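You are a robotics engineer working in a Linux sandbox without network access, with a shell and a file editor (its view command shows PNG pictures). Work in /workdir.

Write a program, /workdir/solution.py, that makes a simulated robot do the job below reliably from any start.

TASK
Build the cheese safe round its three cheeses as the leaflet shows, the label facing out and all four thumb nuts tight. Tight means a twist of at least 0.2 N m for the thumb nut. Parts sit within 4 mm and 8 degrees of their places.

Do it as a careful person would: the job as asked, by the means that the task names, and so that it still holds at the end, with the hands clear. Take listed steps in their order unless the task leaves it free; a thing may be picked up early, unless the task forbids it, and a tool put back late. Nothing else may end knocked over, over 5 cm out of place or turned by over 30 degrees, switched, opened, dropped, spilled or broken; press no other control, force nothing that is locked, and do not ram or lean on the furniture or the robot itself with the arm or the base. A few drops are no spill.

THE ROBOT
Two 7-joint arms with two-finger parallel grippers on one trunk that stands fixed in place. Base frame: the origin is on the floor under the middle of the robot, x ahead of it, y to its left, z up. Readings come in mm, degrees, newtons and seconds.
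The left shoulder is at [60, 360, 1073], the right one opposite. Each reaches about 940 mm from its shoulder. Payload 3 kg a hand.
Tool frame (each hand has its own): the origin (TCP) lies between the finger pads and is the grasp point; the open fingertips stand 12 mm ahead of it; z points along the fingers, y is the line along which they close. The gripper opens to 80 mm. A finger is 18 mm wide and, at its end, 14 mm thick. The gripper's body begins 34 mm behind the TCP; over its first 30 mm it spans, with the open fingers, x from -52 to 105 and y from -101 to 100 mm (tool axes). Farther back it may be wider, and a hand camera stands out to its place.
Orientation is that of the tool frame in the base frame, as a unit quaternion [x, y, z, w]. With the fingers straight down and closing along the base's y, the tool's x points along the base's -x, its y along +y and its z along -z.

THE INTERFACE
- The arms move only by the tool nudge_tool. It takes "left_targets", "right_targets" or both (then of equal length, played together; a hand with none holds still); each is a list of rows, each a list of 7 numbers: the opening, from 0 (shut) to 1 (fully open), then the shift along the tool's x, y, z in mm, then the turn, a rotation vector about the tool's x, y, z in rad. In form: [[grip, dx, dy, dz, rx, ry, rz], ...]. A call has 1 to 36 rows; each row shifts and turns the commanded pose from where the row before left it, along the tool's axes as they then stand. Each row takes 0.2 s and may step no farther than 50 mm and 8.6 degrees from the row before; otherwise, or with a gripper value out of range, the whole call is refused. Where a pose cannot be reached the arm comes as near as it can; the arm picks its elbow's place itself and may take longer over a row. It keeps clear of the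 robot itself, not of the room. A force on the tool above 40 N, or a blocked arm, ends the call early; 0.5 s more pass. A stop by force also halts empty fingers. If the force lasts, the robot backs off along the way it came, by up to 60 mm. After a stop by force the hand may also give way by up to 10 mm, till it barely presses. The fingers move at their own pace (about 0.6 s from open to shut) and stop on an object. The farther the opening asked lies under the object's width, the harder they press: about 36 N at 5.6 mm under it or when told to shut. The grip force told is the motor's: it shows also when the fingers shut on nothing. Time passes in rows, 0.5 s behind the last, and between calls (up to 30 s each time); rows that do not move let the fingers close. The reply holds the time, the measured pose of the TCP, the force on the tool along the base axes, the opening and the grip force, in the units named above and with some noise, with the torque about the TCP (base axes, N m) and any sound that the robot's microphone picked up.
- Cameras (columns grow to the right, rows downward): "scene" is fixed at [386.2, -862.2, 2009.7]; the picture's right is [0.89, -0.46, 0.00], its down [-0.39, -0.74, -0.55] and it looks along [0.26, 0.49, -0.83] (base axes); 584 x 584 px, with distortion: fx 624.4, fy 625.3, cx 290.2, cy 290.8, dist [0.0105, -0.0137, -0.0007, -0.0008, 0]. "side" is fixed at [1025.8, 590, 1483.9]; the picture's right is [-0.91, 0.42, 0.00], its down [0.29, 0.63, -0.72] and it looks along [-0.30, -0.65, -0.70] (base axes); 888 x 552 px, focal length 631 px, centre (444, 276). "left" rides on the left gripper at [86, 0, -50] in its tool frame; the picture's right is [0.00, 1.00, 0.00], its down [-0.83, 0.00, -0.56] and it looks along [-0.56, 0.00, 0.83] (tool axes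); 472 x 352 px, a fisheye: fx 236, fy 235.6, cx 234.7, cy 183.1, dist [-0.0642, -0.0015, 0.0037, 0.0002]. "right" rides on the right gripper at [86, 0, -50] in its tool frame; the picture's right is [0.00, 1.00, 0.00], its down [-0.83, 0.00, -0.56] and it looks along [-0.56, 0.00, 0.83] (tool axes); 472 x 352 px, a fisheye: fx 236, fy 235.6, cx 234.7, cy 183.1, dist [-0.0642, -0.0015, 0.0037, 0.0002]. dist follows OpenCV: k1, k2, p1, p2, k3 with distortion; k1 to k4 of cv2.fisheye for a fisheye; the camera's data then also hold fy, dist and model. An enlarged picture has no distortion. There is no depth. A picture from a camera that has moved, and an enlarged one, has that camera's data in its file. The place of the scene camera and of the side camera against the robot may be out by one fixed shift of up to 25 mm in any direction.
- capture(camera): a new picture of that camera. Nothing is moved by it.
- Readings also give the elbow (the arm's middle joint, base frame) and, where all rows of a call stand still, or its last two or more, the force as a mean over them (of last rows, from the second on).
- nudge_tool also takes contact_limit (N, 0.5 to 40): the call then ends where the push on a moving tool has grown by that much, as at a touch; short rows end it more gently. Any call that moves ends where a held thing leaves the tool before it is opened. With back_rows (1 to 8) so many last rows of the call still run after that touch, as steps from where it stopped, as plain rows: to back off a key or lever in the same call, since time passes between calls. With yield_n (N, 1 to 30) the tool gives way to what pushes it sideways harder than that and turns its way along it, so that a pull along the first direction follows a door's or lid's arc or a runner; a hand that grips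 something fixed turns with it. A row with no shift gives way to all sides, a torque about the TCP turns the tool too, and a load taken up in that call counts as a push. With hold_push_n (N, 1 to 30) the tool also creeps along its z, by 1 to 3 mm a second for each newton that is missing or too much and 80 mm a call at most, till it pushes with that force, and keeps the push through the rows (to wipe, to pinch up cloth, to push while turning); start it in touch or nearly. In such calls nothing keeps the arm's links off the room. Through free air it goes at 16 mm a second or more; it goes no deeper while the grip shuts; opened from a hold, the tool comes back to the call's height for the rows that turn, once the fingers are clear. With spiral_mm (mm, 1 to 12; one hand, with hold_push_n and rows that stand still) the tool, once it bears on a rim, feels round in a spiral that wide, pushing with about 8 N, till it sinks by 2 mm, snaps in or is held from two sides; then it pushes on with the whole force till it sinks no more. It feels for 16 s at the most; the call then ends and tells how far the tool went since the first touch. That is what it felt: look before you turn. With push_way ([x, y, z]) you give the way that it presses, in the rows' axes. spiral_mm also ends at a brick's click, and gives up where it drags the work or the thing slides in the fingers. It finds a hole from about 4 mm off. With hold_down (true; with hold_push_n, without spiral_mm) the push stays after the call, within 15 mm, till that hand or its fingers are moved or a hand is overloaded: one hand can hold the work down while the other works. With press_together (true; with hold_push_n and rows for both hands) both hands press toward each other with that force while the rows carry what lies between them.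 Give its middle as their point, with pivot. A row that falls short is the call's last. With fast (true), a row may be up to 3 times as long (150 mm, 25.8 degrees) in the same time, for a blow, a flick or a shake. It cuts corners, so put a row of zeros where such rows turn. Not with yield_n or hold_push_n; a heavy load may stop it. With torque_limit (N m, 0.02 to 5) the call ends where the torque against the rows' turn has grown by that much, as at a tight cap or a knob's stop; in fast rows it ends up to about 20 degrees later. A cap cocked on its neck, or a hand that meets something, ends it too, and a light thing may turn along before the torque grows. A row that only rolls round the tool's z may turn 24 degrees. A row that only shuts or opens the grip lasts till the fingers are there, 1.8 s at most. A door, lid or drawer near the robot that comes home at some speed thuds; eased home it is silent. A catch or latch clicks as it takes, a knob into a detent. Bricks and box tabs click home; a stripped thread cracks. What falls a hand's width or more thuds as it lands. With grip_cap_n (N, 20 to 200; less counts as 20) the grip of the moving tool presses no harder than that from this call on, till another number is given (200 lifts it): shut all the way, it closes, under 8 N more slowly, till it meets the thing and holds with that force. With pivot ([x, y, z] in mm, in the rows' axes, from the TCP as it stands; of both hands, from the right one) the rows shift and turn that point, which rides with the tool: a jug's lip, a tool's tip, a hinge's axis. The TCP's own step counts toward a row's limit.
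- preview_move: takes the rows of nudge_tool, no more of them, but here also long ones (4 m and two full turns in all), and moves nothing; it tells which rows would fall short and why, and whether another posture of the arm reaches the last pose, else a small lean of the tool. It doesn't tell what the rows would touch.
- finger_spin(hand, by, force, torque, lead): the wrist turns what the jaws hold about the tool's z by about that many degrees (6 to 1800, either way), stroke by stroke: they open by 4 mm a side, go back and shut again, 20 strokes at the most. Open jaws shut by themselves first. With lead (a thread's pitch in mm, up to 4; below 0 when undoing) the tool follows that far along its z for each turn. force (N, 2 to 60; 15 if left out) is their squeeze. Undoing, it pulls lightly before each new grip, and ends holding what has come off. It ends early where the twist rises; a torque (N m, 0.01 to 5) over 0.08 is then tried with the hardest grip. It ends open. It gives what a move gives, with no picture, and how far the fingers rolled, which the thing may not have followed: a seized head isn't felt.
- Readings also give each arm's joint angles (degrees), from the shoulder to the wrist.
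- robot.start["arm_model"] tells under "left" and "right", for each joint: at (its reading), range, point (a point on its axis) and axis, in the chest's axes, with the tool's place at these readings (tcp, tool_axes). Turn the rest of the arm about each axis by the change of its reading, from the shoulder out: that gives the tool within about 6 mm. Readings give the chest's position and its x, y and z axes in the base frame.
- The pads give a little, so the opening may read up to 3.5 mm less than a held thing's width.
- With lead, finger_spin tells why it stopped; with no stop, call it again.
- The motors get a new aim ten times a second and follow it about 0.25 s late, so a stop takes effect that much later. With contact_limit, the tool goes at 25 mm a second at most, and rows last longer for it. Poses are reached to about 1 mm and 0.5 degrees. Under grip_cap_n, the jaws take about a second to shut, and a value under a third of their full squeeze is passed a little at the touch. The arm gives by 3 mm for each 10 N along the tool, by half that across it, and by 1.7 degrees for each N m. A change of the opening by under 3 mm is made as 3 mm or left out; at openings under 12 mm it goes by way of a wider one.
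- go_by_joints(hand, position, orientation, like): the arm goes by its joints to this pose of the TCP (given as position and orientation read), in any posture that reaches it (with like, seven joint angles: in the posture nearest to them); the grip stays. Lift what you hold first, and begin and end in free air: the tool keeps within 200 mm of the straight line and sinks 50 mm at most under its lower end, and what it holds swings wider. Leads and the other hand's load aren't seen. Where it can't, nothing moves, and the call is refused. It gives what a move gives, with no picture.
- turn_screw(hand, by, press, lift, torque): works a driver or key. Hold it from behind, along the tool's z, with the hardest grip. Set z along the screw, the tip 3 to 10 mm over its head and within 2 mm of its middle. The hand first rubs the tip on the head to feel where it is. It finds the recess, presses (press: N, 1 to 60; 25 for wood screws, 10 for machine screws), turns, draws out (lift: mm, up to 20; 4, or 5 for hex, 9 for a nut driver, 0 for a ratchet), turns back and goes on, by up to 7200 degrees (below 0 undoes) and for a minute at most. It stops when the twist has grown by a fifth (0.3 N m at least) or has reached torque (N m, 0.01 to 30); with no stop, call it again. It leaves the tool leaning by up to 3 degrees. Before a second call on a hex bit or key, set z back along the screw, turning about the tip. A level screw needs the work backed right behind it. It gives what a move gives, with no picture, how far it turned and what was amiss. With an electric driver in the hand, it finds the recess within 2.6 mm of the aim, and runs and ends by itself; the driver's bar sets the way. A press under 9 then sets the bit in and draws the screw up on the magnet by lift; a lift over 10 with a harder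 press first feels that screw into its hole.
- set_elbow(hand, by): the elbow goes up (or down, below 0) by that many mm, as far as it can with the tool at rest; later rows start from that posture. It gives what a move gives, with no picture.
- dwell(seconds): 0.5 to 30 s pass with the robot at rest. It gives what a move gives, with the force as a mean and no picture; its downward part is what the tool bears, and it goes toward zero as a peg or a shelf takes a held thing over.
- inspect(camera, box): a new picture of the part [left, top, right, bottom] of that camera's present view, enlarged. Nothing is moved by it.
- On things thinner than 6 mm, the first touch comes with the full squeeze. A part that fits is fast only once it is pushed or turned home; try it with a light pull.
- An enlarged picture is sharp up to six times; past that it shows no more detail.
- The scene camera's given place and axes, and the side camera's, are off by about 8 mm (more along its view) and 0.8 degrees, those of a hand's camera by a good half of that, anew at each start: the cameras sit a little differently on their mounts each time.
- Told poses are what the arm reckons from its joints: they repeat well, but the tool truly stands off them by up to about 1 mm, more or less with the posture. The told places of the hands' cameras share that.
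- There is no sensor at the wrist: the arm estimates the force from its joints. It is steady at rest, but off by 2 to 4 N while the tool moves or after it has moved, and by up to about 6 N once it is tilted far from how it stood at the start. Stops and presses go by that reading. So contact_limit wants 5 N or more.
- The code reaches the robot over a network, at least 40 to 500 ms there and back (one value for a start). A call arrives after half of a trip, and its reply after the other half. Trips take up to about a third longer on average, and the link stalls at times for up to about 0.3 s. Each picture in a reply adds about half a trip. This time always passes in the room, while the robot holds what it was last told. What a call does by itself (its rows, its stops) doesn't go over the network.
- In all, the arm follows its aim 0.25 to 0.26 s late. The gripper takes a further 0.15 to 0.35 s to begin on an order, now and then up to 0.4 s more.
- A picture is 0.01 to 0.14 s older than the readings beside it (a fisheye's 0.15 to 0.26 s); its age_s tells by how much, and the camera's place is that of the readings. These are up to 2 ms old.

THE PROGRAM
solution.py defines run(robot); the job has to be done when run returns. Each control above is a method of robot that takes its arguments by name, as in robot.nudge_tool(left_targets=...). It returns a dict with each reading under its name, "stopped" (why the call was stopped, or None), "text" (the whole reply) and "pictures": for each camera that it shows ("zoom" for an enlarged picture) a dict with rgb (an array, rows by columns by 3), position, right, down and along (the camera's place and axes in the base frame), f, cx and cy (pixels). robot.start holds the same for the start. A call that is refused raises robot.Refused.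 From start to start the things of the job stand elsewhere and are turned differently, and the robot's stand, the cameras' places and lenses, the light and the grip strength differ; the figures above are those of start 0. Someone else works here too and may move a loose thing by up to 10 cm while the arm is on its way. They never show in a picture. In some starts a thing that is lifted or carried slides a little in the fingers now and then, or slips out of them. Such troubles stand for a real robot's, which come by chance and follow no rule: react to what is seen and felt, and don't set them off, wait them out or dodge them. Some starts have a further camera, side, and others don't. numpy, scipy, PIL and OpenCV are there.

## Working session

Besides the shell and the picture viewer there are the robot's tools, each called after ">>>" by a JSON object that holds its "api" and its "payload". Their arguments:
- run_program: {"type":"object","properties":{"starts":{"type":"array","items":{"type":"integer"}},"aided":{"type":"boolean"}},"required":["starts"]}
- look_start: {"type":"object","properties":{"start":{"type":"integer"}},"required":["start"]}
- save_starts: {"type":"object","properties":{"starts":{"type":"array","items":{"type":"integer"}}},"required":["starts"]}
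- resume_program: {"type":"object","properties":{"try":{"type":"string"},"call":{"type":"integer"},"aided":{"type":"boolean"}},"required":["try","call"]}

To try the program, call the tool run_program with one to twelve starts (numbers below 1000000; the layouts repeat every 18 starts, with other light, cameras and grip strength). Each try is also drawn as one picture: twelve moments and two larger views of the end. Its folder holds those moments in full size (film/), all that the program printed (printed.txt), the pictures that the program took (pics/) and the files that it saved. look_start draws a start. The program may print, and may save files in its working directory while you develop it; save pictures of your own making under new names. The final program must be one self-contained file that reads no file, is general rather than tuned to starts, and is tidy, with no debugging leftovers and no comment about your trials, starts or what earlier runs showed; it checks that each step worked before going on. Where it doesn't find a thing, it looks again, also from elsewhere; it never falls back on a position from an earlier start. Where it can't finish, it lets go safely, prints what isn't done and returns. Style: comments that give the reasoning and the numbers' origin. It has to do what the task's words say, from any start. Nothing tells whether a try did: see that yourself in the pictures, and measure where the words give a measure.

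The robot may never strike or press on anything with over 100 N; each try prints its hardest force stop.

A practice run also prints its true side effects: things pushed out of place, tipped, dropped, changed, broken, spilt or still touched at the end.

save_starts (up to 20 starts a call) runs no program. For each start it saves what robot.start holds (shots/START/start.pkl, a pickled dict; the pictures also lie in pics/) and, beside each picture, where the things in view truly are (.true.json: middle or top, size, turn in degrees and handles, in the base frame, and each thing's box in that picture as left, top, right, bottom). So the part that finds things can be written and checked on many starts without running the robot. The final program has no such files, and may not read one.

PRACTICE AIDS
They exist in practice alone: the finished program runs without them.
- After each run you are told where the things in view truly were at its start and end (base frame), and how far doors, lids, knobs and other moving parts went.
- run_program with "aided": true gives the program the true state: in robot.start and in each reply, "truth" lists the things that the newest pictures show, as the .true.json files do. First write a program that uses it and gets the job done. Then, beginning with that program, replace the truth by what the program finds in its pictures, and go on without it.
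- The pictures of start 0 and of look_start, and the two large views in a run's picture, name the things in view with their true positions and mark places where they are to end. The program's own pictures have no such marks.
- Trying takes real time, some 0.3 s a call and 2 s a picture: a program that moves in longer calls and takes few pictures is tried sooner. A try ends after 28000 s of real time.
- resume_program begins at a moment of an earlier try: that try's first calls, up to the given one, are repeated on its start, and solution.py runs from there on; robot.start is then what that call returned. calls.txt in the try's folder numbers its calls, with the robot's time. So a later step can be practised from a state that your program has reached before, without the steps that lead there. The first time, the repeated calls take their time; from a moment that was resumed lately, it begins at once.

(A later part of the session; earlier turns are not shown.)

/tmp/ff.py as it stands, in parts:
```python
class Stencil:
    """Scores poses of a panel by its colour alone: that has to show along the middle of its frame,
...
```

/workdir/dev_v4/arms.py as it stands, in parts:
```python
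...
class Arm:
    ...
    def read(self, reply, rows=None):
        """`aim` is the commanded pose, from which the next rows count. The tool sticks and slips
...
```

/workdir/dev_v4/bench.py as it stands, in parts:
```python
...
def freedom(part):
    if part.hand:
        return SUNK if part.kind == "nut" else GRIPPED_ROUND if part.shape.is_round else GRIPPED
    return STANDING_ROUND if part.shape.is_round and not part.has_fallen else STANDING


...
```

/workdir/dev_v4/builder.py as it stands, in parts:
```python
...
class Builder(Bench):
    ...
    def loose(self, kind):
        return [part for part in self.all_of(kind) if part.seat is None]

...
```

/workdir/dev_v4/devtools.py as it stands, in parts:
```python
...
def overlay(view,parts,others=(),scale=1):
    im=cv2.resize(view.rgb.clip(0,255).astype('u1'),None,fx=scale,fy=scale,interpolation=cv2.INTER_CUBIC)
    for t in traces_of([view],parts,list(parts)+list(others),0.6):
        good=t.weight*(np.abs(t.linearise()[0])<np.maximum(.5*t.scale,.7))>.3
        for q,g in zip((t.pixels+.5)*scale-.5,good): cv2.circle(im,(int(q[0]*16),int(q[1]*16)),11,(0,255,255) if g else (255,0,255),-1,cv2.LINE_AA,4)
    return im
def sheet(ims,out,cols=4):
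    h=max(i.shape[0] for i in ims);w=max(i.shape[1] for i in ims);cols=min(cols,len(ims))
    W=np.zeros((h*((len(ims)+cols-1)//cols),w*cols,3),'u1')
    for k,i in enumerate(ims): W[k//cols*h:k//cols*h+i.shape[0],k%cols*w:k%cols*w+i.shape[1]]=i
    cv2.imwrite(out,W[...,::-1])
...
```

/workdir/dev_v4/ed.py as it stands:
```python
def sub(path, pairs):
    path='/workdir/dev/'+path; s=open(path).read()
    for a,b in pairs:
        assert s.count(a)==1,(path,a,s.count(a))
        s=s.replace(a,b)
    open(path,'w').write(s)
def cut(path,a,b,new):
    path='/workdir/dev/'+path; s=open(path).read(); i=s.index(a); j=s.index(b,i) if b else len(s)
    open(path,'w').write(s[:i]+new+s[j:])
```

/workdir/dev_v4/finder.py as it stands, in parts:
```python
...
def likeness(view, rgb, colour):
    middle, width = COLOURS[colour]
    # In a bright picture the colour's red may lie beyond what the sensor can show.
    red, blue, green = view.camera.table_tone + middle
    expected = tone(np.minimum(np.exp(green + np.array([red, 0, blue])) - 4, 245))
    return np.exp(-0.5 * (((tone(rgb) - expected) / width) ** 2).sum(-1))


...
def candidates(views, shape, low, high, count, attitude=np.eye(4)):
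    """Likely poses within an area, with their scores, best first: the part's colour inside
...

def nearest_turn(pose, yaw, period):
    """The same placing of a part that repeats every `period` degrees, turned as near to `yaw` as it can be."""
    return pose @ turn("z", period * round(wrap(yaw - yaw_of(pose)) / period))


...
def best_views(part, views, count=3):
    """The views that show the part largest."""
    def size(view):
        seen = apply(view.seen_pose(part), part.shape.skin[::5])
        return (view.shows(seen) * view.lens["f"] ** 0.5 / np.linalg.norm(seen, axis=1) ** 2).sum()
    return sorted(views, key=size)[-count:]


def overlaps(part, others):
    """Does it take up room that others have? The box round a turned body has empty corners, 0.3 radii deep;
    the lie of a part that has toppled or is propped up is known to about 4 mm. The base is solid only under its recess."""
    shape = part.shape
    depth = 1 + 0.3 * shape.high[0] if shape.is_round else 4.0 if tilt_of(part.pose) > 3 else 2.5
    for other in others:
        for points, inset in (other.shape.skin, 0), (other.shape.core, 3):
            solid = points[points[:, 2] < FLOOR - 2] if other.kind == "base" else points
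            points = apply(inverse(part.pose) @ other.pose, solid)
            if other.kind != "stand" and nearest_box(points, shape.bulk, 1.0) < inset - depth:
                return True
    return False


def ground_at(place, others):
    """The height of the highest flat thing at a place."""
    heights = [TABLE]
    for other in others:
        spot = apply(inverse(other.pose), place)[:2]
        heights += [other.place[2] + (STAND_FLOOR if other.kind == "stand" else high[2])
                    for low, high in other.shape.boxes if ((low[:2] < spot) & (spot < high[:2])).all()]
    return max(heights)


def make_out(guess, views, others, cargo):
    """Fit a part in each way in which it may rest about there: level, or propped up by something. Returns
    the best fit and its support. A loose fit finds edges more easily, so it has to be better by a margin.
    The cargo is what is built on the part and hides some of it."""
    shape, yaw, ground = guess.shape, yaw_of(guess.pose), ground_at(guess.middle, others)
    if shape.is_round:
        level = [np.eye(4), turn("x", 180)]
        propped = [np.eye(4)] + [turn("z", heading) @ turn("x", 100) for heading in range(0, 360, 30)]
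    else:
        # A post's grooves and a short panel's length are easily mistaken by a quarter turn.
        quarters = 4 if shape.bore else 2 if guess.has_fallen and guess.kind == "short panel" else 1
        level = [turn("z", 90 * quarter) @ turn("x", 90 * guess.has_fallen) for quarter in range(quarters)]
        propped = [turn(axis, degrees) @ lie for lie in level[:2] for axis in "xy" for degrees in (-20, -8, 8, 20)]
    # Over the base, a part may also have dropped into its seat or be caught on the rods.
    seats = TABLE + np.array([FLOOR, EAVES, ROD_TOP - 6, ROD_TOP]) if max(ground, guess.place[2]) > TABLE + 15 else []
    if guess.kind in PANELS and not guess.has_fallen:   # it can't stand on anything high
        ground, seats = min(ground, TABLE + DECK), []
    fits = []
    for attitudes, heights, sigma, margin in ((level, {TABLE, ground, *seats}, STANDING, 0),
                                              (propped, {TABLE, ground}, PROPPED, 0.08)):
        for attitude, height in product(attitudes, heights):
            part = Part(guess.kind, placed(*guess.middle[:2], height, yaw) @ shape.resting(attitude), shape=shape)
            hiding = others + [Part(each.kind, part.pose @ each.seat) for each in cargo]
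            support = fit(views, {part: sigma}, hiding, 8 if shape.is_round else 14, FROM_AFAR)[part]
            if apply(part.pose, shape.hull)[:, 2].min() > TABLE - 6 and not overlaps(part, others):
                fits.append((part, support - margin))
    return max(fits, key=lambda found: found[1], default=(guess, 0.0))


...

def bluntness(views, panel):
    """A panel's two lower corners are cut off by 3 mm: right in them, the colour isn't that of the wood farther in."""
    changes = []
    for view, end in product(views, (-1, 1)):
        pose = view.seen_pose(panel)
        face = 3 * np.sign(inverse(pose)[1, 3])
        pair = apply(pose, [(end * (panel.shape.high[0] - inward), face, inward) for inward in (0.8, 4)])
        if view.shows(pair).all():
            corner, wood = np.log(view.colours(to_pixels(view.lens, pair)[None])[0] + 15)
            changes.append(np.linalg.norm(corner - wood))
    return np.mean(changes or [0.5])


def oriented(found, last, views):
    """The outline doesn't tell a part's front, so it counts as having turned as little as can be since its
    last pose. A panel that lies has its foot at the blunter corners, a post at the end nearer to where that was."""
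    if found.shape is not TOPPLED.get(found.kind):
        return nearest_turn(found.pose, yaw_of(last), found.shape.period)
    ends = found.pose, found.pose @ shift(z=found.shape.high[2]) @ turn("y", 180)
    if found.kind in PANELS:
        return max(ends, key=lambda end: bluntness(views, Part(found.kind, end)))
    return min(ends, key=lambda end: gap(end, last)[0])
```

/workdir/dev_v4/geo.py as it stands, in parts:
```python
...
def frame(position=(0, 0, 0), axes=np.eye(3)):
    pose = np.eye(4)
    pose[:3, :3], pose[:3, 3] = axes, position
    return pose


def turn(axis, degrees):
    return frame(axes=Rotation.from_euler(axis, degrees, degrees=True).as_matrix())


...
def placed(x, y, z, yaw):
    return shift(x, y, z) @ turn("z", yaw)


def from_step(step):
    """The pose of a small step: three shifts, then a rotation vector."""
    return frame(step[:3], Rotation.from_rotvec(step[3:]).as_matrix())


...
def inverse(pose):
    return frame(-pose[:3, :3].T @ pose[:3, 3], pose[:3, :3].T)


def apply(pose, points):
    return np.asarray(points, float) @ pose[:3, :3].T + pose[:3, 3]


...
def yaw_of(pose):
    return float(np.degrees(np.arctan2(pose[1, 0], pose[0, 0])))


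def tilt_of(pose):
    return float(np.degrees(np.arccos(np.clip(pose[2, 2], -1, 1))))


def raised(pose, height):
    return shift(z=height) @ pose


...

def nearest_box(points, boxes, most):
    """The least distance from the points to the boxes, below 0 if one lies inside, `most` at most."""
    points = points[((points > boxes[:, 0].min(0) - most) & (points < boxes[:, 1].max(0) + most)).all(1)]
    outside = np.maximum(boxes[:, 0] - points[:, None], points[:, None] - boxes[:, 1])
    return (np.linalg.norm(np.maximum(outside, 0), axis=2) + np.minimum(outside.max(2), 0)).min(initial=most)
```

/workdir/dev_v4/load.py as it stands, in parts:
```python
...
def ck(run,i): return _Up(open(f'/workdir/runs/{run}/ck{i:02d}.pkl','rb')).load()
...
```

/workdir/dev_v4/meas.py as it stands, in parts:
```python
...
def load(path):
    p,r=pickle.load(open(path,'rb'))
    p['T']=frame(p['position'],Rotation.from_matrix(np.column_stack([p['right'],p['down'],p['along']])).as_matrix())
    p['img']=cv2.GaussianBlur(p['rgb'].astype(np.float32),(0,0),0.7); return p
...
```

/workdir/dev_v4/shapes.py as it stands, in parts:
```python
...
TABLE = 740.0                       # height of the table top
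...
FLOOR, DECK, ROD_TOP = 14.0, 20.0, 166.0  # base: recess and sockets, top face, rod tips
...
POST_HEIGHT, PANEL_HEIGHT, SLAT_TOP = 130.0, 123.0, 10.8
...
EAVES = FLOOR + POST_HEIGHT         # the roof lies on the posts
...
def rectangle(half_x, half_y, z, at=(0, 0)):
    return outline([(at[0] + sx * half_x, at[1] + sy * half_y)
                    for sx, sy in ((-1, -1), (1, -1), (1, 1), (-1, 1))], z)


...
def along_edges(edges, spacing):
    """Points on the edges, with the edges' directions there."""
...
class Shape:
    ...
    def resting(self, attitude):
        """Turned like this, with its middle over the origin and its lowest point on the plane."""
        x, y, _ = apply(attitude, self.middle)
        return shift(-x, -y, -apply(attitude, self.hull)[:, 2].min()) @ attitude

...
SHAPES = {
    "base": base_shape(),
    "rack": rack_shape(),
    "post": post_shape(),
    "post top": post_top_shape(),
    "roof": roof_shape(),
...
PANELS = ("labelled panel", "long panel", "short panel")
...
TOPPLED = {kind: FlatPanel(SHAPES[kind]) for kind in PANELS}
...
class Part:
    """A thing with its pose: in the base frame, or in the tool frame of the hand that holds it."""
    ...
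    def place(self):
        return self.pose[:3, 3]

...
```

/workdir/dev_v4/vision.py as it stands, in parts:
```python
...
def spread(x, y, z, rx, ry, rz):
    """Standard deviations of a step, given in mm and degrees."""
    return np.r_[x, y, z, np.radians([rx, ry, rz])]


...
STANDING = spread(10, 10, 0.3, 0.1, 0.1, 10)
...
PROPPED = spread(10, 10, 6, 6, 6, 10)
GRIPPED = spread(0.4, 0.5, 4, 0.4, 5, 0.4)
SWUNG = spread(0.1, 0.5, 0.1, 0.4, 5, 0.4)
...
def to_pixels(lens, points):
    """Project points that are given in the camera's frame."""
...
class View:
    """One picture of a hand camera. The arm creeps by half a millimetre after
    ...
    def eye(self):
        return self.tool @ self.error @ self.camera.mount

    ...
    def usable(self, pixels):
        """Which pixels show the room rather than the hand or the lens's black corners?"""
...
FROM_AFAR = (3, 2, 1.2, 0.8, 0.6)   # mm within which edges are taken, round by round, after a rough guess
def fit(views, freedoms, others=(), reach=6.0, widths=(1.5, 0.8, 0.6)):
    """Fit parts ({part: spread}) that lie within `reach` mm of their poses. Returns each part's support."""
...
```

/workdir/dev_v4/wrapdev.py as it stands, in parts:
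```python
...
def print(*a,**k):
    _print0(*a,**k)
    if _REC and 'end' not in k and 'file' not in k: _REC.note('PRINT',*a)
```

```bash
cd /workdir; cat dev/ed.py; cat dev/load.py; cat > /tmp/e1.py <<'EOF'
exec(open('/workdir/dev/ed.py').read())
import os; os.chdir('/workdir/dev')
sub('finder.py',[('''def nearest_turn(pose, yaw, period):''','''class Stencil:
    """Scores poses of a panel by its colour alone: that has to show along the middle of its frame,
    and neither on the gauze nor outside. This finds it from farther off than its edges do."""

    def __init__(self, shape, views):
        rings = [along_edges(rectangle(shape.high[0] - x, PANEL_HEIGHT / 2 - z, 0), 16)[0]
                 for x, z in ((10, 7), (27, 21), (-7, -7))]
        self.points = np.vstack(rings)[:, [0, 2, 1]] + shape.middle
        self.weights = np.concatenate([np.full(len(ring), weight / len(ring))
                                       for ring, weight in zip(rings, (1, -0.5, -0.5))])
        self.maps = {view: cv2.GaussianBlur(np.sqrt(likeness(view, view.rgb, shape.colour)), (0, 0), 1.5)
                     * view.usable(np.indices(view.rgb.shape[1::-1]).T) for view in views}

    def shades(self, points):
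        """For each view, how much of the colour it shows at the points."""
        shades = []
        for view, image in self.maps.items():
            pixels = np.rint(to_pixels(view.lens, apply(inverse(view.eye()), points.reshape(-1, 3)))).astype(int)
            shades.append(image[tuple(pixels[:, ::-1].clip(0, np.array(image.shape) - 1).T)])
        return np.reshape(shades, (-1, *points.shape[:-1]))

    def refined(self, pose):
        """Climb to the best pose nearby, by ever smaller random steps (mm and degrees). Returns it and its score."""
        middle, random = frame(self.points.mean(0)), np.random.default_rng(0)
        for size in (7, 6, 5, 4, 3, 2.5, 2, 1.5, 1, 1):
            steps = np.vstack([np.zeros(6), random.normal(size=(300, 6)) * spread(*[size] * 6)])
            turns = Rotation.from_rotvec(steps[:, 3:]).as_matrix()
            points = apply(pose @ middle, (self.points - middle[:3, 3]) @ turns.swapaxes(1, 2) + steps[:, None, :3])
            scores = np.sort(self.shades(points) @ self.weights, 0)[-3:].mean(0)    # of the three best views
            pose = pose @ middle @ from_step(steps[np.argsort(scores)[-8:]].mean(0)) @ inverse(middle)
        return pose, scores.max()


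def panel_places(shape, views, area, others):
    """Likely poses of a panel at any lean, with their scores. The room over the area is cut into cubes of 6 mm,
    each as solid as three views agree on the panel's colour there, and the stencil is tried all over it."""
    stencil, pitch, border = Stencil(shape, views), 6, 20
    low = np.r_[np.subtract(area[0], border * pitch), TABLE - 2 * pitch]
    size = np.r_[np.subtract(area[1], area[0]) // pitch + 2 * border, 42].astype(int)
    cubes = low + pitch * np.moveaxis(np.indices(size), 0, -1)
    solid = np.sort(stencil.shades(cubes), 0)[-3:].mean(0) ** 2
    for other in others:
        solid[tuple(np.rint((apply(other.pose, other.shape.skin) - low) / pitch).astype(int).clip(0, size - 1).T)] = 0
    solid, cubes, strides = solid.ravel(), cubes.reshape(-1, 3), (size[1] * size[2], size[2], 1)
    feet = np.arange(solid.size).reshape(size)[border:-border, border:-border, 2:9:2].ravel()     # up to 36 mm high
    found, places = [], []
    for lean, yaw in product(range(0, 91, 15), range(0, 360, 10)):
        attitude = shape.resting(turn("z", yaw) @ turn("x", lean))
        offsets = np.rint(apply(attitude, stencil.points) / pitch).astype(int) @ strides
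        some = feet[np.argpartition(-solid[feet[:, None] + offsets[stencil.weights > 0][::3]].sum(1), 100)[:100]]
        scores = solid[some[:, None] + offsets] @ stencil.weights
        found += [(frame(cubes[some[i]]) @ attitude, scores[i]) for i in np.argsort(-scores)[:5]]
    for pose, _ in sorted(found, key=lambda pair: -pair[1]):
        if len(places) < 6 and all(np.linalg.norm(apply(pose - other, shape.middle)) > 25 for other in places):
            places.append(pose)
    return [stencil.refined(pose) for pose in places]


def nearest_turn(pose, yaw, period):''')])
cut('finder.py','def make_out(','def bluntness(','''def ways_to_rest(guess, others):
    """Poses in which a part may rest about there, level or propped up by something, each with its freedom.
    A loose fit finds edges more easily, so it comes with a margin by which it has to be better."""
    shape, yaw, ground = guess.shape, yaw_of(guess.pose), ground_at(guess.middle, others)
    if isinstance(shape, FlatPanel):    # its lean is known; a short one that lies is easily mistaken by a quarter turn
        quarters = 2 if guess.kind == "short panel" and tilt_of(guess.pose) > 60 else 1
        return [(guess.pose @ frame(shape.middle) @ turn("y", 90 * quarter) @ frame(-shape.middle), LEANING, 0)
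                for quarter in range(quarters)]
    if shape.is_round:
        level = [np.eye(4), turn("x", 180)]
        propped = [np.eye(4)] + [turn("z", heading) @ turn("x", 100) for heading in range(0, 360, 30)]
    else:
        quarters = 4 if shape.bore else 1       # so are a post's grooves
        level = [turn("z", 90 * quarter) @ turn("x", 90 * guess.has_fallen) for quarter in range(quarters)]
        propped = [turn(axis, degrees) @ lie for lie in level[:2] for axis in "xy" for degrees in (-20, -8, 8, 20)]
    # Over the base, a part may also have dropped into its seat or be caught on the rods.
    seats = TABLE + np.array([FLOOR, EAVES, ROD_TOP - 6, ROD_TOP]) if max(ground, guess.place[2]) > TABLE + 15 else []
    if guess.kind in PANELS:    # it can't stand on anything high
        ground, seats = min(ground, TABLE + DECK), []
    return [(placed(*guess.middle[:2], height, yaw) @ shape.resting(attitude), sigma, margin)
            for attitudes, heights, sigma, margin in ((level, {TABLE, ground, *seats}, STANDING, 0),
                                                      (propped, {TABLE, ground}, PROPPED, 0.08))
            for attitude, height in product(attitudes, heights)]


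def make_out(guess, views, others, cargo):
    """Fit a part in each way in which it may rest. Returns the best fit and its
    support. The cargo is what is built on the part and hides some of it."""
    shape, fits = guess.shape, []
    reach = 4 if isinstance(shape, FlatPanel) else 8 if shape.is_round else 14
    for pose, sigma, margin in ways_to_rest(guess, others):
        part = Part(guess.kind, pose, shape=shape)
        hiding = others + [Part(each.kind, pose @ each.seat) for each in cargo]
        support = fit(views, {part: sigma}, hiding, reach, FROM_AFAR)[part]
        if apply(part.pose, shape.hull)[:, 2].min() > TABLE - 6 and not overlaps(part, others):
            fits.append((part, support - margin))
    return max(fits, key=lambda found: found[1], default=(guess, 0.0))


def likely_places(part, views, area, others, cargo):
    """Where a missing part may be, standing or toppled, likeliest first."""
    kind = part.kind
    ways = [(SHAPES[kind], np.eye(4))]
    if kind == "post":
        ways.append((TOPPLED[kind], TOPPLED[kind].resting(turn("x", 90))))
    heights = {0, 16, 16 * min(round((part.place[2] - TABLE) / 16), 10)}    # no higher than the rods
    found = [(Part(kind, pose, shape=shape), score) for (shape, attitude), height in product(ways, heights)
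             for pose, score in candidates(views, shape, *area, 7, raised(attitude, height))]
    if kind in PANELS:          # these come first; other things score up to about 0.3
        found += [(Part(kind, pose, shape=TOPPLED[kind]), 1 + score)
                  for pose, score in panel_places(SHAPES[kind], views, area, others) if score > 0.3]
    if not part.has_fallen:     # right below, in its slot or seat, it hardly stands out
        found.append((Part(kind, placed(*part.place, yaw_of(part.pose))), 0.2))
    tried = [other for other in others if other.kind == kind]
    for guess, _ in sorted(found, key=lambda pair: -pair[1])[:24]:
        if not any(np.linalg.norm((guess.middle - other.middle)[:2]) < 10 and guess.shape is other.shape
                   for other in tried):
            tried.append(guess)
            guess, support = make_out(guess, best_views(guess, views), others, cargo)
            if support > 0.4:
                yield guess


''')
sub('finder.py',[('''    if found.shape is not TOPPLED.get(found.kind):
        return''','''    if found.shape is SHAPES[found.kind] or found.kind in PANELS and tilt_of(found.pose) < 60:
        return''')])
sub('vision.py',[('''GRIPPED = spread''','''LEANING = spread(4, 4, 4, 4, 4, 4)
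GRIPPED = spread''')])
EOF
cp -r dev dev_v4_check 2>/dev/null; rm -rf dev_v4_check; python3 /tmp/e1.py; cat /tmp/cases.py
```

```text
def sub(path, pairs):
    path='/workdir/dev/'+path; s=open(path).read()
    for a,b in pairs:
        assert s.count(a)==1,(path,a,s.count(a))
        s=s.replace(a,b)
    open(path,'w').write(s)
def cut(path,a,b,new):
    path='/workdir/dev/'+path; s=open(path).read(); i=s.index(a); j=s.index(b,i) if b else len(s)
    open(path,'w').write(s[:i]+new+s[j:])
# offline loader: exec all sources + devtools, and load checkpoints
import sys,pickle,io
D='/workdir/dev/'
for f in 'geo shapes vision finder arms routes bench builder devtools'.split(): exec(compile(open(D+f+'.py').read(),D+f+'.py','exec'))
class _Up(pickle.Unpickler):
    def persistent_load(s,i):
        return None if i=='robot' else TOPPLED[i[6:]] if i[:6]=='topld:' else SHAPES.get(i[6:],SHAPES['nut']) if i[:6]=='shape:' else globals()[i[6:]]
def ck(run,i): return _Up(open(f'/workdir/runs/{run}/ck{i:02d}.pkl','rb')).load()
def P_(P): return np.r_[P[:3,3],yaw_of(P),tilt_of(P)]
exec(open('/workdir/dev/load.py').read())
import re,os
cases=[]
for d in sorted(glob.glob('/workdir/runs/01[6-9]_start*')):
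    L=open(d+'/log.txt').read().split('\n')
    if not any(re.search(r'make_out wide \w+ panel',l) for l in L): continue
    R=load_record(d); run=os.path.basename(d); step=0; done=set()
    for j,l in enumerate(L):
        if '=====' in l: step=int(l.split('=====')[1].split()[0])
        m=re.match(r'\[(\d+) \d+\] +make_out wide (\w+ panel)',l)
        if m:
            n=int(m.group(1))
            if R[n][0]=='capture' and R[n-1][0]!='capture' and n not in done:
                done.add(n); idx=[i for i in range(max(0,n-12),n+1) if R[i][0]=='capture'][-3:]
                if any(c[0]==run and c[1]==step and c[2]==m.group(2) and c[5] is None for c in cases): continue
                best=None; close=None
                for x in L[j:]:
                    q=re.match(r'\[(\d+) \d+\] +make_out close \w+ panel sup (\S+) middle \[([^\]]*)\] yaw (\S+) tilt (\S+)',x)
                    if q and (best is None or float(q.group(2))>best[0]): best=(float(q.group(2)),[float(v) for v in q.group(3).split()],float(q.group(4)),float(q.group(5))); close=[i for i in range(int(q.group(1))-12,int(q.group(1))+1) if R[i][0]=='inspect'][-3:]
                    k=re.match(r'\[(\d+) ',x)
                    if k and int(k.group(1))>n and int(k.group(1))<len(R) and R[int(k.group(1))][0]=='capture' or '=====' in x or best and best[0]>.62: break
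                try: b=ck(run,step)
                except Exception as e: print(run,'ck',e); continue
                cams={a.name:a.camera for a in b.arms}
                def V(i):
                    h=R[i][1]['camera']; last=next(r for _,_,r in R[i::-1] if not isinstance(r,str) and 'left_position' in r)
                    return (list(decoded(R[i][2])['pictures'].values())[0],h,last[h+'_gripper_width'])
                ok=best and best[0]>.45
                cases.append((run,step,m.group(2),[V(i) for i in idx],[V(i) for i in close] if ok else None,best if ok and best[0]>.62 else None,best))
                print(len(cases)-1,run,step,m.group(2),idx,best)
pickle.dump(cases,open('/tmp/cases.pkl','wb'))
```

```bash
cd /workdir; cat > /tmp/tf2.py <<'EOF'
exec(open('/workdir/dev/load.py').read())
C=pickle.load(open('/tmp/cases.pkl','rb'))
def case(i):
    run,step,kind,W,CL,ref,best=C[i]; b=ck(run,step); cams={a.name:a.camera for a in b.arms}
    V=lambda L:[View(p,cams[h],w) for p,h,w in L]
    part=min(b.loose(kind),key=lambda part:np.linalg.norm(part.place-b.left.shoulder))
    return b,part,V(W),V(CL) if CL else None,[p for p in b.parts if p is not part],best
if __name__=='__main__' and sys.argv[0].endswith('tf2.py'):
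  ims=[]
  for i in (map(int,sys.argv[1:]) if len(sys.argv[1:])!=1 or ':' not in sys.argv[1] else range(len(C))[slice(*[int(x) if x else None for x in sys.argv[1].split(':')])]):
    b,part,W,CL,others,best=case(i); t=time.time()
    c=np.mean([apply(v.tool,(-50,0,0)) for v in W],0)[:2]
    part.pose=placed(*c,800,0)
    g=next(likely_places(part,W,(c-170,c+170),others,[]),None)
    if g is None: print(i,'none',best); continue
    f,s=make_out(g,CL,others,[]) if CL else (g,-1)
    print(i,C[i][0][:3]+':'+C[i][0][-2:],part.kind[:5],'F' if isinstance(g.shape,FlatPanel) else 'S','wide tilt %.0f close sup %.2f tilt %.1f moved %.0f'%(tilt_of(g.pose),s,tilt_of(f.pose),np.linalg.norm(f.middle-g.middle)),f.middle.round(1),'| old %.2f %.0f err %.1f'%(best[0],best[3],np.linalg.norm(f.middle-best[1])) if best else '','%.1fs'%(time.time()-t),flush=True)
EOF
(timeout 560 python3 /tmp/tf2.py 0:32 > /tmp/o1.txt 2>&1 &  timeout 560 python3 /tmp/tf2.py 32: > /tmp/o2.txt 2>&1; wait); cat /tmp/o1.txt /tmp/o2.txt
```

```text
0 016:18 short F wide tilt 91 close sup 0.94 tilt 90.0 moved 1 [702.1 148.5 744.1] | old 0.68 90 err 0.6 2.8s
1 016:18 short F wide tilt 90 close sup 0.94 tilt 90.0 moved 0 [702.2 148.3 744.2] | old 0.69 90 err 0.6 2.5s
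2 016:18 short F wide tilt 90 close sup 0.88 tilt 89.9 moved 1 [623.3 135.9 744. ] | old 0.66 90 err 0.7 2.7s
3 016:18 short F wide tilt 89 close sup 0.85 tilt 89.7 moved 1 [599.2 134.9 744.3] | old 0.61 90 err 1.1 2.5s
4 016:18 short F wide tilt 6 close sup 0.56 tilt 7.1 moved 5 [ 700.2 -295.4  813.3] | old 0.59 0 err 139.9 2.4s
5 017:30 long  F wide tilt 90 close sup 0.88 tilt 89.7 moved 1 [ 802.4 -149.2  743.9] | old 0.68 90 err 0.6 2.7s
6 017:30 long  F wide tilt 90 close sup 0.90 tilt 89.5 moved 1 [ 746.4 -100.6  744. ] | old 0.61 90 err 1.2 2.6s
7 017:31 long  F wide tilt 1 close sup 0.59 tilt 2.2 moved 2 [ 789.9 -481.2  807.3] | old 0.75 0 err 5.6 3.3s
8 018:38 long  F wide tilt 83 close sup 0.93 tilt 82.9 moved 1 [ 843.6 -347.   754.9] | old 0.85 97 err 0.0 2.6s
9 018:39 short F wide tilt 79 close sup 0.91 tilt 78.9 moved 0 [696.1  70.1 754.5] | old 0.85 79 err 0.1 3.2s
10 018:39 short F wide tilt 90 close sup 0.91 tilt 89.9 moved 0 [666.6  49.2 743.3] | old 0.89 90 err 0.1 2.8s
11 018:39 short F wide tilt 91 close sup 0.86 tilt 90.4 moved 1 [588.5  18.1 744. ] | old 0.87 90 err 0.6 3.0s
12 018:40 long  F wide tilt 82 close sup 0.85 tilt 82.0 moved 1 [ 841.4 -363.9  753.5] | old 0.77 98 err 0.0 2.3s
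13 018:41 short F wide tilt 86 close sup 0.83 tilt 87.7 moved 1 [ 670.  -153.2  752.6] | old 0.75 92 err 0.0 3.0s
14 018:41 short F wide tilt 91 close sup 0.86 tilt 90.2 moved 1 [607.1  67.9 744.4] | old 0.89 90 err 0.6 3.2s
15 018:41 label F wide tilt 90 close sup 0.81 tilt 90.2 moved 1 [ 740.9 -186.6  754.7] | old 0.73 90 err 0.0 2.4s
16 018:41 label F wide tilt 90 close sup 0.81 tilt 89.9 moved 1 [ 761.3 -129.8  743.9] | old 0.81 90 err 0.3 2.6s
17 018:41 label F wide tilt 90 close sup 0.81 tilt 89.9 moved 2 [613.   81.4 743.8] | old 0.81 90 err 0.3 2.6s
18 018:42 long  F wide tilt 90 close sup 0.84 tilt 89.5 moved 1 [ 815.3 -189.4  744.2] | old 0.82 90 err 0.4 2.5s
19 018:42 long  F wide tilt 90 close sup 0.85 tilt 89.6 moved 1 [599.   52.1 743.8] | old 0.80 90 err 0.4 3.4s
20 018:43 short F wide tilt 90 close sup 0.89 tilt 89.7 moved 0 [ 621.5 -240.4  752.4] | old 0.90 90 err 0.6 3.2s
21 018:43 short F wide tilt 83 close sup 0.92 tilt 82.9 moved 1 [ 582.7 -223.   749.8] | old 0.84 83 err 0.0 3.2s
22 018:47 long  S wide tilt 0 close sup 0.41 tilt 5.5 moved 10 [876.  255.8 801.1] | old 0.50 0 err 115.4 8.4s
23 018:48 short F wide tilt 3 close sup 0.71 tilt 3.8 moved 5 [ 713.8 -304.9  805.5] | old 0.48 5 err 3.0 2.9s
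24 019:29 short S wide tilt 0 close sup -1.00 tilt 0.1 moved 0 [542.  111.  801.6] | old 0.31 31 err 22.1 19.0s
25 019:30 short F wide tilt 85 close sup 0.89 tilt 84.5 moved 1 [ 677.4 -191.2  750.2] | old 0.81 96 err 0.0 2.4s
26 019:30 short F wide tilt 90 close sup 0.94 tilt 90.5 moved 1 [ 737.9 -160.3  744. ] | old 0.89 90 err 0.4 2.8s
27 019:30 short F wide tilt 92 close sup 0.88 tilt 90.5 moved 0 [601.1 161.8 744.3] | old 0.85 90 err 0.4 3.2s
28 019:38 long  F wide tilt 82 close sup 0.90 tilt 82.5 moved 1 [ 839.4 -357.   755.2] | old 0.84 98 err 0.0 2.9s
29 019:39 short F wide tilt 90 close sup 0.89 tilt 90.1 moved 0 [719.5  61.1 754.4] | old 0.81 90 err 0.0 3.4s
30 019:39 short F wide tilt 91 close sup 0.89 tilt 90.3 moved 1 [692.2  24.4 743.7] | old 0.89 90 err 0.2 3.2s
31 019:39 short F wide tilt 91 close sup 0.86 tilt 90.4 moved 1 [593.5  22.9 744.1] | old 0.86 90 err 0.6 3.9s
32 019:39 label F wide tilt 84 close sup 0.88 tilt 84.2 moved 1 [ 670.6 -134.8  752.9] | old 0.79 96 err 0.0 2.6s
33 019:39 label F wide tilt 90 close sup 0.85 tilt 90.1 moved 1 [ 738.4 -123.3  749.7] | old 0.49 90 err 1.5 2.8s
34 019:40 long  F wide tilt 27 close sup -1.00 tilt 27.2 moved 0 [ 795.  -356.4  798.2] | old 0.38 27 err 1.3 3.3s
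35 019:41 short F wide tilt 87 close sup 0.88 tilt 87.7 moved 1 [ 699.1 -159.9  751. ] | old 0.81 92 err 0.0 2.9s
36 019:41 short F wide tilt 87 close sup 0.90 tilt 86.4 moved 1 [ 743.4 -116.7  748.4] | old 0.79 93 err 0.2 2.8s
37 019:41 short F wide tilt 90 close sup 0.87 tilt 90.3 moved 1 [593.9  74.2 744.1] | old 0.89 90 err 0.5 3.3s
38 019:41 label F wide tilt 90 close sup 0.81 tilt 90.1 moved 1 [ 745.5 -183.3  754.1] | old 0.73 90 err 0.0 2.3s
39 019:41 label F wide tilt 90 close sup 0.82 tilt 90.0 moved 1 [ 750.9 -178.1  753.6] | old 0.74 90 err 0.0 2.0s
40 019:41 label F wide tilt 90 close sup 0.83 tilt 90.0 moved 1 [ 767.3 -139.7  744. ] | old 0.82 90 err 0.3 2.3s
41 019:41 label F wide tilt 90 close sup 0.83 tilt 90.1 moved 1 [618.6  70.8 743.7] | old 0.83 90 err 0.3 2.6s
42 019:42 long  F wide tilt 90 close sup 0.85 tilt 89.5 moved 1 [ 816.7 -178.2  744.6] | old 0.81 90 err 0.6 2.6s
43 019:42 long  F wide tilt 90 close sup 0.75 tilt 90.1 moved 1 [641.3  35.  743.5] | old 0.74 90 err 0.7 3.3s
44 019:42 long  F wide tilt 90 close sup 0.77 tilt 89.3 moved 1 [617.1  33.9 743.7] | old 0.74 90 err 0.2 3.5s
45 019:42 long  F wide tilt 86 close sup 0.79 tilt 85.2 moved 1 [ 697.  -130.4  748.4] | old 0.70 94 err 0.6 2.4s
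46 019:42 long  F wide tilt 90 close sup 0.91 tilt 90.6 moved 1 [ 726.  -121.3  744.4] | old 0.87 90 err 0.5 2.8s
47 019:42 long  F wide tilt 91 close sup 0.82 tilt 90.5 moved 1 [622.2  49.8 743.8] | old 0.81 90 err 0.2 3.1s
48 019:42 short F wide tilt 89 close sup 0.90 tilt 90.5 moved 1 [696.7 139.4 743.7] | old 0.84 90 err 0.4 2.4s
49 019:42 short F wide tilt 90 close sup 0.93 tilt 90.4 moved 1 [670.6 100.5 743.7] | old 0.93 90 err 0.2 2.8s
50 019:42 short F wide tilt 89 close sup 0.90 tilt 90.5 moved 2 [646.9 113.5 744. ] | old 0.89 90 err 0.6 2.8s
51 019:42 short F wide tilt 89 close sup 0.89 tilt 90.0 moved 1 [591.3 116.1 743.9] | old 0.86 90 err 0.3 2.7s
52 019:43 short F wide tilt 90 close sup 0.87 tilt 89.5 moved 0 [ 644.8 -182.8  752.4] | old 0.86 90 err 0.6 2.5s
53 019:43 short F wide tilt 89 close sup 0.88 tilt 89.6 moved 1 [598.5  -6.6 744.2] | old 0.91 90 err 0.5 3.0s
54 019:43 short F wide tilt 89 close sup 0.89 tilt 89.6 moved 1 [590.4  24.7 744.3] | old 0.84 90 err 0.5 3.2s
55 019:43 label F wide tilt 87 close sup 0.81 tilt 86.7 moved 0 [695.5 -77.7 751.4] | old 0.73 93 err 0.0 2.8s
56 019:43 label F wide tilt 90 close sup 0.89 tilt 90.0 moved 1 [740.6 -31.8 749.9] | old 0.80 90 err 0.0 2.5s
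57 019:43 label F wide tilt 93 close sup -1.00 tilt 92.8 moved 0 [609.4  45.9 749.2] | old 0.37 90 err 6.1 2.4s
58 019:50 long  S wide tilt 11 close sup 0.70 tilt 10.4 moved 1 [ 763.7 -478.4  801.7] | old 0.71 10 err 0.1 11.8s
59 019:51 long  F wide tilt 90 close sup 0.90 tilt 89.8 moved 0 [ 862.  -420.6  744.2] | old 0.91 90 err 0.4 2.9s
60 019:51 long  F wide tilt 90 close sup 0.89 tilt 89.5 moved 1 [619.1  40.3 742.7] | old 0.91 90 err 0.1 3.8s
61 019:51 long  F wide tilt 90 close sup 0.85 tilt 89.6 moved 1 [618.5  39.4 742.9] | old 0.85 90 err 0.2 3.4s
62 019:51 long  F wide tilt 90 close sup 0.83 tilt 89.5 moved 1 [612.9  38.7 742.9] | old 0.84 90 err 0.4 3.5s
63 019:51 short S wide tilt 7 close sup -1.00 tilt 6.9 moved 0 [ 550.6 -457.2  799. ] | old 0.42 23 err 77.0 28.3s
```

```bash
cd /workdir; cat > /tmp/tf3.py <<'EOF'
exec(open('/tmp/tf2.py').read().split("if __name__")[0])
ims=[]
for i in map(int,sys.argv[1:]):
    b,part,W,CL,others,best=case(i)
    c=np.mean([apply(v.tool,(-50,0,0)) for v in W],0)[:2]
    for n,(pose,sc) in enumerate(sorted(panel_places(SHAPES[part.kind],W,(c-170,c+170),others),key=lambda p:-p[1])[:3]):
        p=Part(part.kind,pose,shape=TOPPLED[part.kind]); o0=[o.kind for o in others if overlaps(p,[o])]
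        s=fit(W,{p:LEANING},others,4,FROM_AFAR)[p]
        print(i,'%.2f %.2f'%(sc,s),p.middle.round(1),'tilt %.0f'%tilt_of(p.pose),'low %.1f'%apply(p.pose,p.shape.hull)[:,2].min(),o0,[o.kind for o in others if overlaps(p,[o])])
        if n==0: ims+=[overlay(v,[p],others) for v in W]
sheet(ims,'/tmp/a.png',3)
EOF
python3 /tmp/tf3.py 24 63 4
```

```text
24 0.53 0.73 [729.4 215.6 786.4] tilt 49 low 737.6 ['labelled panel'] ['labelled panel']
24 0.52 0.74 [729.4 215.6 786.4] tilt 49 low 737.6 ['labelled panel'] ['labelled panel']
24 0.42 0.35 [727.5 207.8 776.6] tilt 95 low 737.3 [] []
63 0.49 0.61 [ 706.  -308.7  802.3] tilt 30 low 746.8 [] ['post']
63 0.30 0.43 [ 715.2 -326.7  750. ] tilt 90 low 744.4 ['base'] ['base']
63 0.30 0.41 [ 708.6 -323.6  786.7] tilt 62 low 751.5 ['rack', 'post', 'long panel'] ['post', 'long panel']
4 0.40 0.51 [ 696.1 -292.8  812.9] tilt 6 low 744.9 [] []
4 0.23 0.39 [ 712.2 -432.3  831. ] tilt 53 low 789.3 ['long panel'] ['long panel']
4 0.22 0.37 [ 719.4 -427.3  823.5] tilt 44 low 775.3 [] ['long panel']
```

```bash
cd /workdir; cat > /tmp/tf4.py <<'EOF'
exec(open('/tmp/tf2.py').read().split("if __name__")[0])
def cnt(part,others):
    out={}
    for o in others:
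        if o.kind=='stand': continue
        pts=o.shape.core; pts=pts[pts[:,2]<FLOOR-2] if o.kind=='base' else pts
        pts=apply(inverse(part.pose)@o.pose,pts); B=part.shape.bulk
        outside=np.maximum(B[:,0]-pts[:,None],pts[:,None]-B[:,1]); d=(np.linalg.norm(np.maximum(outside,0),axis=2)+np.minimum(outside.max(2),0)).min(1)
        if (d<-1).any(): out[o.kind]=out.get(o.kind,0)+int((d<-1).sum())
    return out
for i in list(range(0,64,3))+[4,22,23,34,58]:
    b,part,W,CL,others,best=case(i)
    c=np.mean([apply(v.tool,(-50,0,0)) for v in W],0)[:2]; first=None
    for n,(pose,sc) in enumerate(sorted(panel_places(SHAPES[part.kind],W,(c-170,c+170),others),key=lambda p:-p[1])):
        if sc<.28: break
        p=Part(part.kind,pose,shape=TOPPLED[part.kind])
        s=fit(W,{p:LEANING},others,4,FROM_AFAR)[p]
        if first is not None and np.linalg.norm(p.middle-first)<5: continue
        if first is None: first=p.middle
        print(i,n,'%.2f %.2f'%(sc,s),p.middle.round(),'tilt %.0f'%tilt_of(p.pose),cnt(p,others))
EOF
python3 /tmp/tf4.py
```

```text
0 0 0.69 0.88 [702. 149. 744.] tilt 91 {}
0 2 0.44 0.38 [701. 158. 744.] tilt 68 {}
3 0 0.71 0.81 [599. 135. 744.] tilt 89 {}
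6 0 0.70 0.89 [ 746. -101.  744.] tilt 90 {}
6 2 0.29 0.33 [713. -87. 741.] tilt 89 {'slate': 34}
6 3 0.29 0.26 [759. -70. 744.] tilt 84 {}
6 4 0.29 0.24 [ 735. -130.  742.] tilt 83 {'slate': 5}
6 5 0.29 0.26 [ 778. -115.  744.] tilt 91 {}
9 0 0.74 0.86 [696.  70. 754.] tilt 79 {}
9 2 0.38 0.35 [683.  66. 768.] tilt 42 {}
9 3 0.36 0.27 [691.  82. 764.] tilt 44 {}
9 4 0.36 0.22 [707.  75. 764.] tilt 39 {}
12 0 0.76 0.66 [ 842. -364.  753.] tilt 82 {}
12 1 0.60 0.47 [ 844. -364.  761.] tilt 86 {}
12 2 0.33 0.20 [ 868. -345.  747.] tilt 85 {}
12 3 0.32 0.24 [ 858. -392.  749.] tilt 84 {}
12 4 0.31 0.30 [ 815. -383.  759.] tilt 86 {'post': 3}
12 5 0.31 0.35 [ 826. -336.  756.] tilt 88 {'post': 10}
15 0 0.51 0.94 [ 741. -187.  755.] tilt 90 {}
18 0 0.70 0.76 [ 816. -190.  744.] tilt 90 {}
18 2 0.31 0.27 [ 789. -213.  743.] tilt 90 {}
18 3 0.30 0.25 [ 836. -218.  742.] tilt 90 {}
18 4 0.28 0.27 [ 795. -165.  747.] tilt 86 {}
21 0 0.70 0.81 [ 582. -223.  751.] tilt 83 {}
21 3 0.34 0.26 [ 597. -233.  767.] tilt 36 {'slate': 4}
21 4 0.31 0.31 [ 600. -234.  756.] tilt 57 {'slate': 6}
24 0 0.53 0.73 [729. 216. 786.] tilt 49 {'labelled panel': 3}
24 2 0.42 0.35 [727. 208. 777.] tilt 95 {}
24 3 0.37 0.37 [726. 207. 784.] tilt 34 {}
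24 4 0.31 0.28 [736. 222. 804.] tilt 72 {'labelled panel': 2, 'short panel': 2}
24 5 0.30 0.37 [822. 168. 828.] tilt 51 {'short panel': 19}
27 0 0.62 0.77 [601. 162. 745.] tilt 92 {}
27 3 0.46 0.39 [604. 164. 751.] tilt 67 {}
30 0 0.70 0.85 [692.  24. 744.] tilt 91 {}
30 2 0.39 0.30 [688.  20. 750.] tilt 59 {}
33 0 0.60 0.96 [ 738. -124.  750.] tilt 90 {}
33 2 0.40 0.35 [ 735. -123.  758.] tilt 65 {}
36 0 0.72 0.87 [ 743. -117.  749.] tilt 87 {}
36 3 0.41 0.24 [ 752. -119.  764.] tilt 52 {}
36 4 0.38 0.29 [ 732. -112.  756.] tilt 53 {}
39 0 0.52 0.96 [ 751. -179.  754.] tilt 90 {}
39 2 0.41 0.37 [ 748. -178.  763.] tilt 74 {}
42 0 0.72 0.73 [ 818. -178.  744.] tilt 90 {}
42 2 0.32 0.28 [ 792. -203.  746.] tilt 90 {}
42 3 0.31 0.23 [ 839. -204.  742.] tilt 85 {}
42 4 0.30 0.26 [ 796. -156.  745.] tilt 86 {}
42 5 0.28 0.23 [ 841. -156.  738.] tilt 83 {}
45 0 0.70 0.68 [ 696. -131.  749.] tilt 86 {}
45 2 0.32 0.25 [ 722. -154.  751.] tilt 89 {}
45 3 0.28 0.31 [ 674. -159.  747.] tilt 90 {}
48 0 0.73 0.70 [697. 140. 744.] tilt 89 {}
48 2 0.38 0.29 [701. 139. 754.] tilt 61 {}
48 3 0.34 0.26 [688. 133. 761.] tilt 54 {}
51 0 0.66 0.75 [591. 116. 744.] tilt 89 {}
51 2 0.39 0.37 [582. 111. 750.] tilt 70 {}
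54 0 0.72 0.73 [590.  25. 744.] tilt 89 {}
54 3 0.29 0.42 [569.   4. 746.] tilt 89 {}
57 0 0.60 0.94 [609.  46. 749.] tilt 93 {}
60 0 0.70 0.80 [619.  40. 744.] tilt 90 {}
60 2 0.31 0.23 [647.  20. 735.] tilt 83 {}
60 3 0.31 0.22 [640.  65. 743.] tilt 85 {}
63 0 0.49 0.61 [ 706. -309.  802.] tilt 30 {'post': 1}
63 1 0.30 0.43 [ 715. -327.  750.] tilt 90 {'base': 11}
63 2 0.30 0.41 [ 709. -324.  787.] tilt 62 {'post': 2, 'long panel': 2}
63 3 0.29 0.32 [ 699. -293.  804.] tilt 47 {}
63 4 0.28 0.47 [ 712. -330.  821.] tilt 47 {'post': 4, 'long panel': 2}
4 0 0.40 0.51 [ 696. -293.  813.] tilt 6 {}
22 0 0.35 0.38 [870. 206. 822.] tilt 42 {}
22 1 0.31 0.34 [859. 198. 773.] tilt 80 {'short panel': 1}
23 0 0.38 0.56 [ 713. -303.  810.] tilt 3 {}
34 0 0.37 0.56 [ 795. -356.  798.] tilt 27 {}
```

```bash
cd /workdir; cat > /tmp/e2.py <<'EOF'
exec(open('/workdir/dev/ed.py').read())
cut('geo.py','def nearest_box(',None,'''def box_distances(points, boxes):
    """From each point to the nearest of the boxes; below 0 inside it."""
    outside = np.maximum(boxes[:, 0] - points[:, None], points[:, None] - boxes[:, 1])
    return (np.linalg.norm(np.maximum(outside, 0), axis=2) + np.minimum(outside.max(2), 0)).min(1)


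def nearest_box(points, boxes, most):
    """The least of those distances, `most` at most."""
    near = ((points > boxes[:, 0].min(0) - most) & (points < boxes[:, 1].max(0) + most)).all(1)
    return box_distances(points[near], boxes).min(initial=most)
''')
cut('finder.py','def overlaps(','def ground_at(','''def overlaps(part, others):
    """Does it take up room that others have? The box round a turned body has empty corners, 0.3 radii deep; the
    lie of a part that has toppled or is propped up is known to about 4 mm. The base is solid only under its recess."""
    shape = part.shape
    depth = 1 + 0.3 * shape.high[0] if shape.is_round else 4.0 if tilt_of(part.pose) > 3 else 2.5
    spared = 6 if isinstance(shape, FlatPanel) else 0   # points where it leans on something
    for other in others:
        for points, inset in (other.shape.skin, 0), (other.shape.core, 3):
            solid = points[points[:, 2] < FLOOR - 2] if other.kind == "base" else points
            distances = box_distances(apply(inverse(part.pose) @ other.pose, solid), shape.bulk)
            if other.kind != "stand" and (distances < inset - depth).sum() > spared:
                return True
    return False


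''')
EOF
python3 /tmp/e2.py; cat > /tmp/tf5.py <<'EOF'
exec(open('/tmp/tf2.py').read().split("if __name__")[0])
ims=[]
for i in (7,23,4):
    b,part,W,CL,others,best=case(i)
    c=np.mean([apply(v.tool,(-50,0,0)) for v in W],0)[:2]
    pose,sc=max(panel_places(SHAPES[part.kind],W,(c-170,c+170),others),key=lambda p:p[1])
    for sh in (TOPPLED,SHAPES):
        g,s0=make_out(Part(part.kind,pose,shape=sh[part.kind]),W,others,[]); f,s=make_out(g,CL,others,[])
        print(i,'%.2f %.2f'%(s0,s),f.middle.round(1),'yaw %.1f tilt %.1f'%(yaw_of(f.pose),tilt_of(f.pose)))
        if i==23: ims+=[overlay(v,[f],others) for v in CL]
    p=Part(part.kind,placed(*f.middle[:2],TABLE,yaw_of(f.pose)),shape=TOPPLED[part.kind]); s=fit(CL,{p:STANDING},others,4,FROM_AFAR)[p]; print('   upright flat shape %.2f'%s,p.middle.round(1))
sheet(ims,'/tmp/a.png',3)
EOF
python3 /tmp/tf5.py
```

```text
7 0.58 0.59 [ 789.9 -481.2  807.3] yaw -90.3 tilt 2.2
7 0.72 0.75 [ 790.4 -481.1  801.8] yaw -90.3 tilt 0.2
   upright flat shape 0.80 [ 790.4 -481.1  801.6]
23 0.56 0.71 [ 713.8 -304.9  805.5] yaw -1.4 tilt 3.8
23 0.54 0.48 [ 714.3 -304.9  806.7] yaw -0.9 tilt 5.2
   upright flat shape 0.47 [ 712.2 -303.8  801.9]
4 0.51 0.56 [ 700.2 -295.4  813.3] yaw 6.9 tilt 7.1
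4 0.56 0.54 [ 699.7 -294.4  806.8] yaw 7.1 tilt 5.8
   upright flat shape 0.41 [ 695.2 -291.1  801.5]
```

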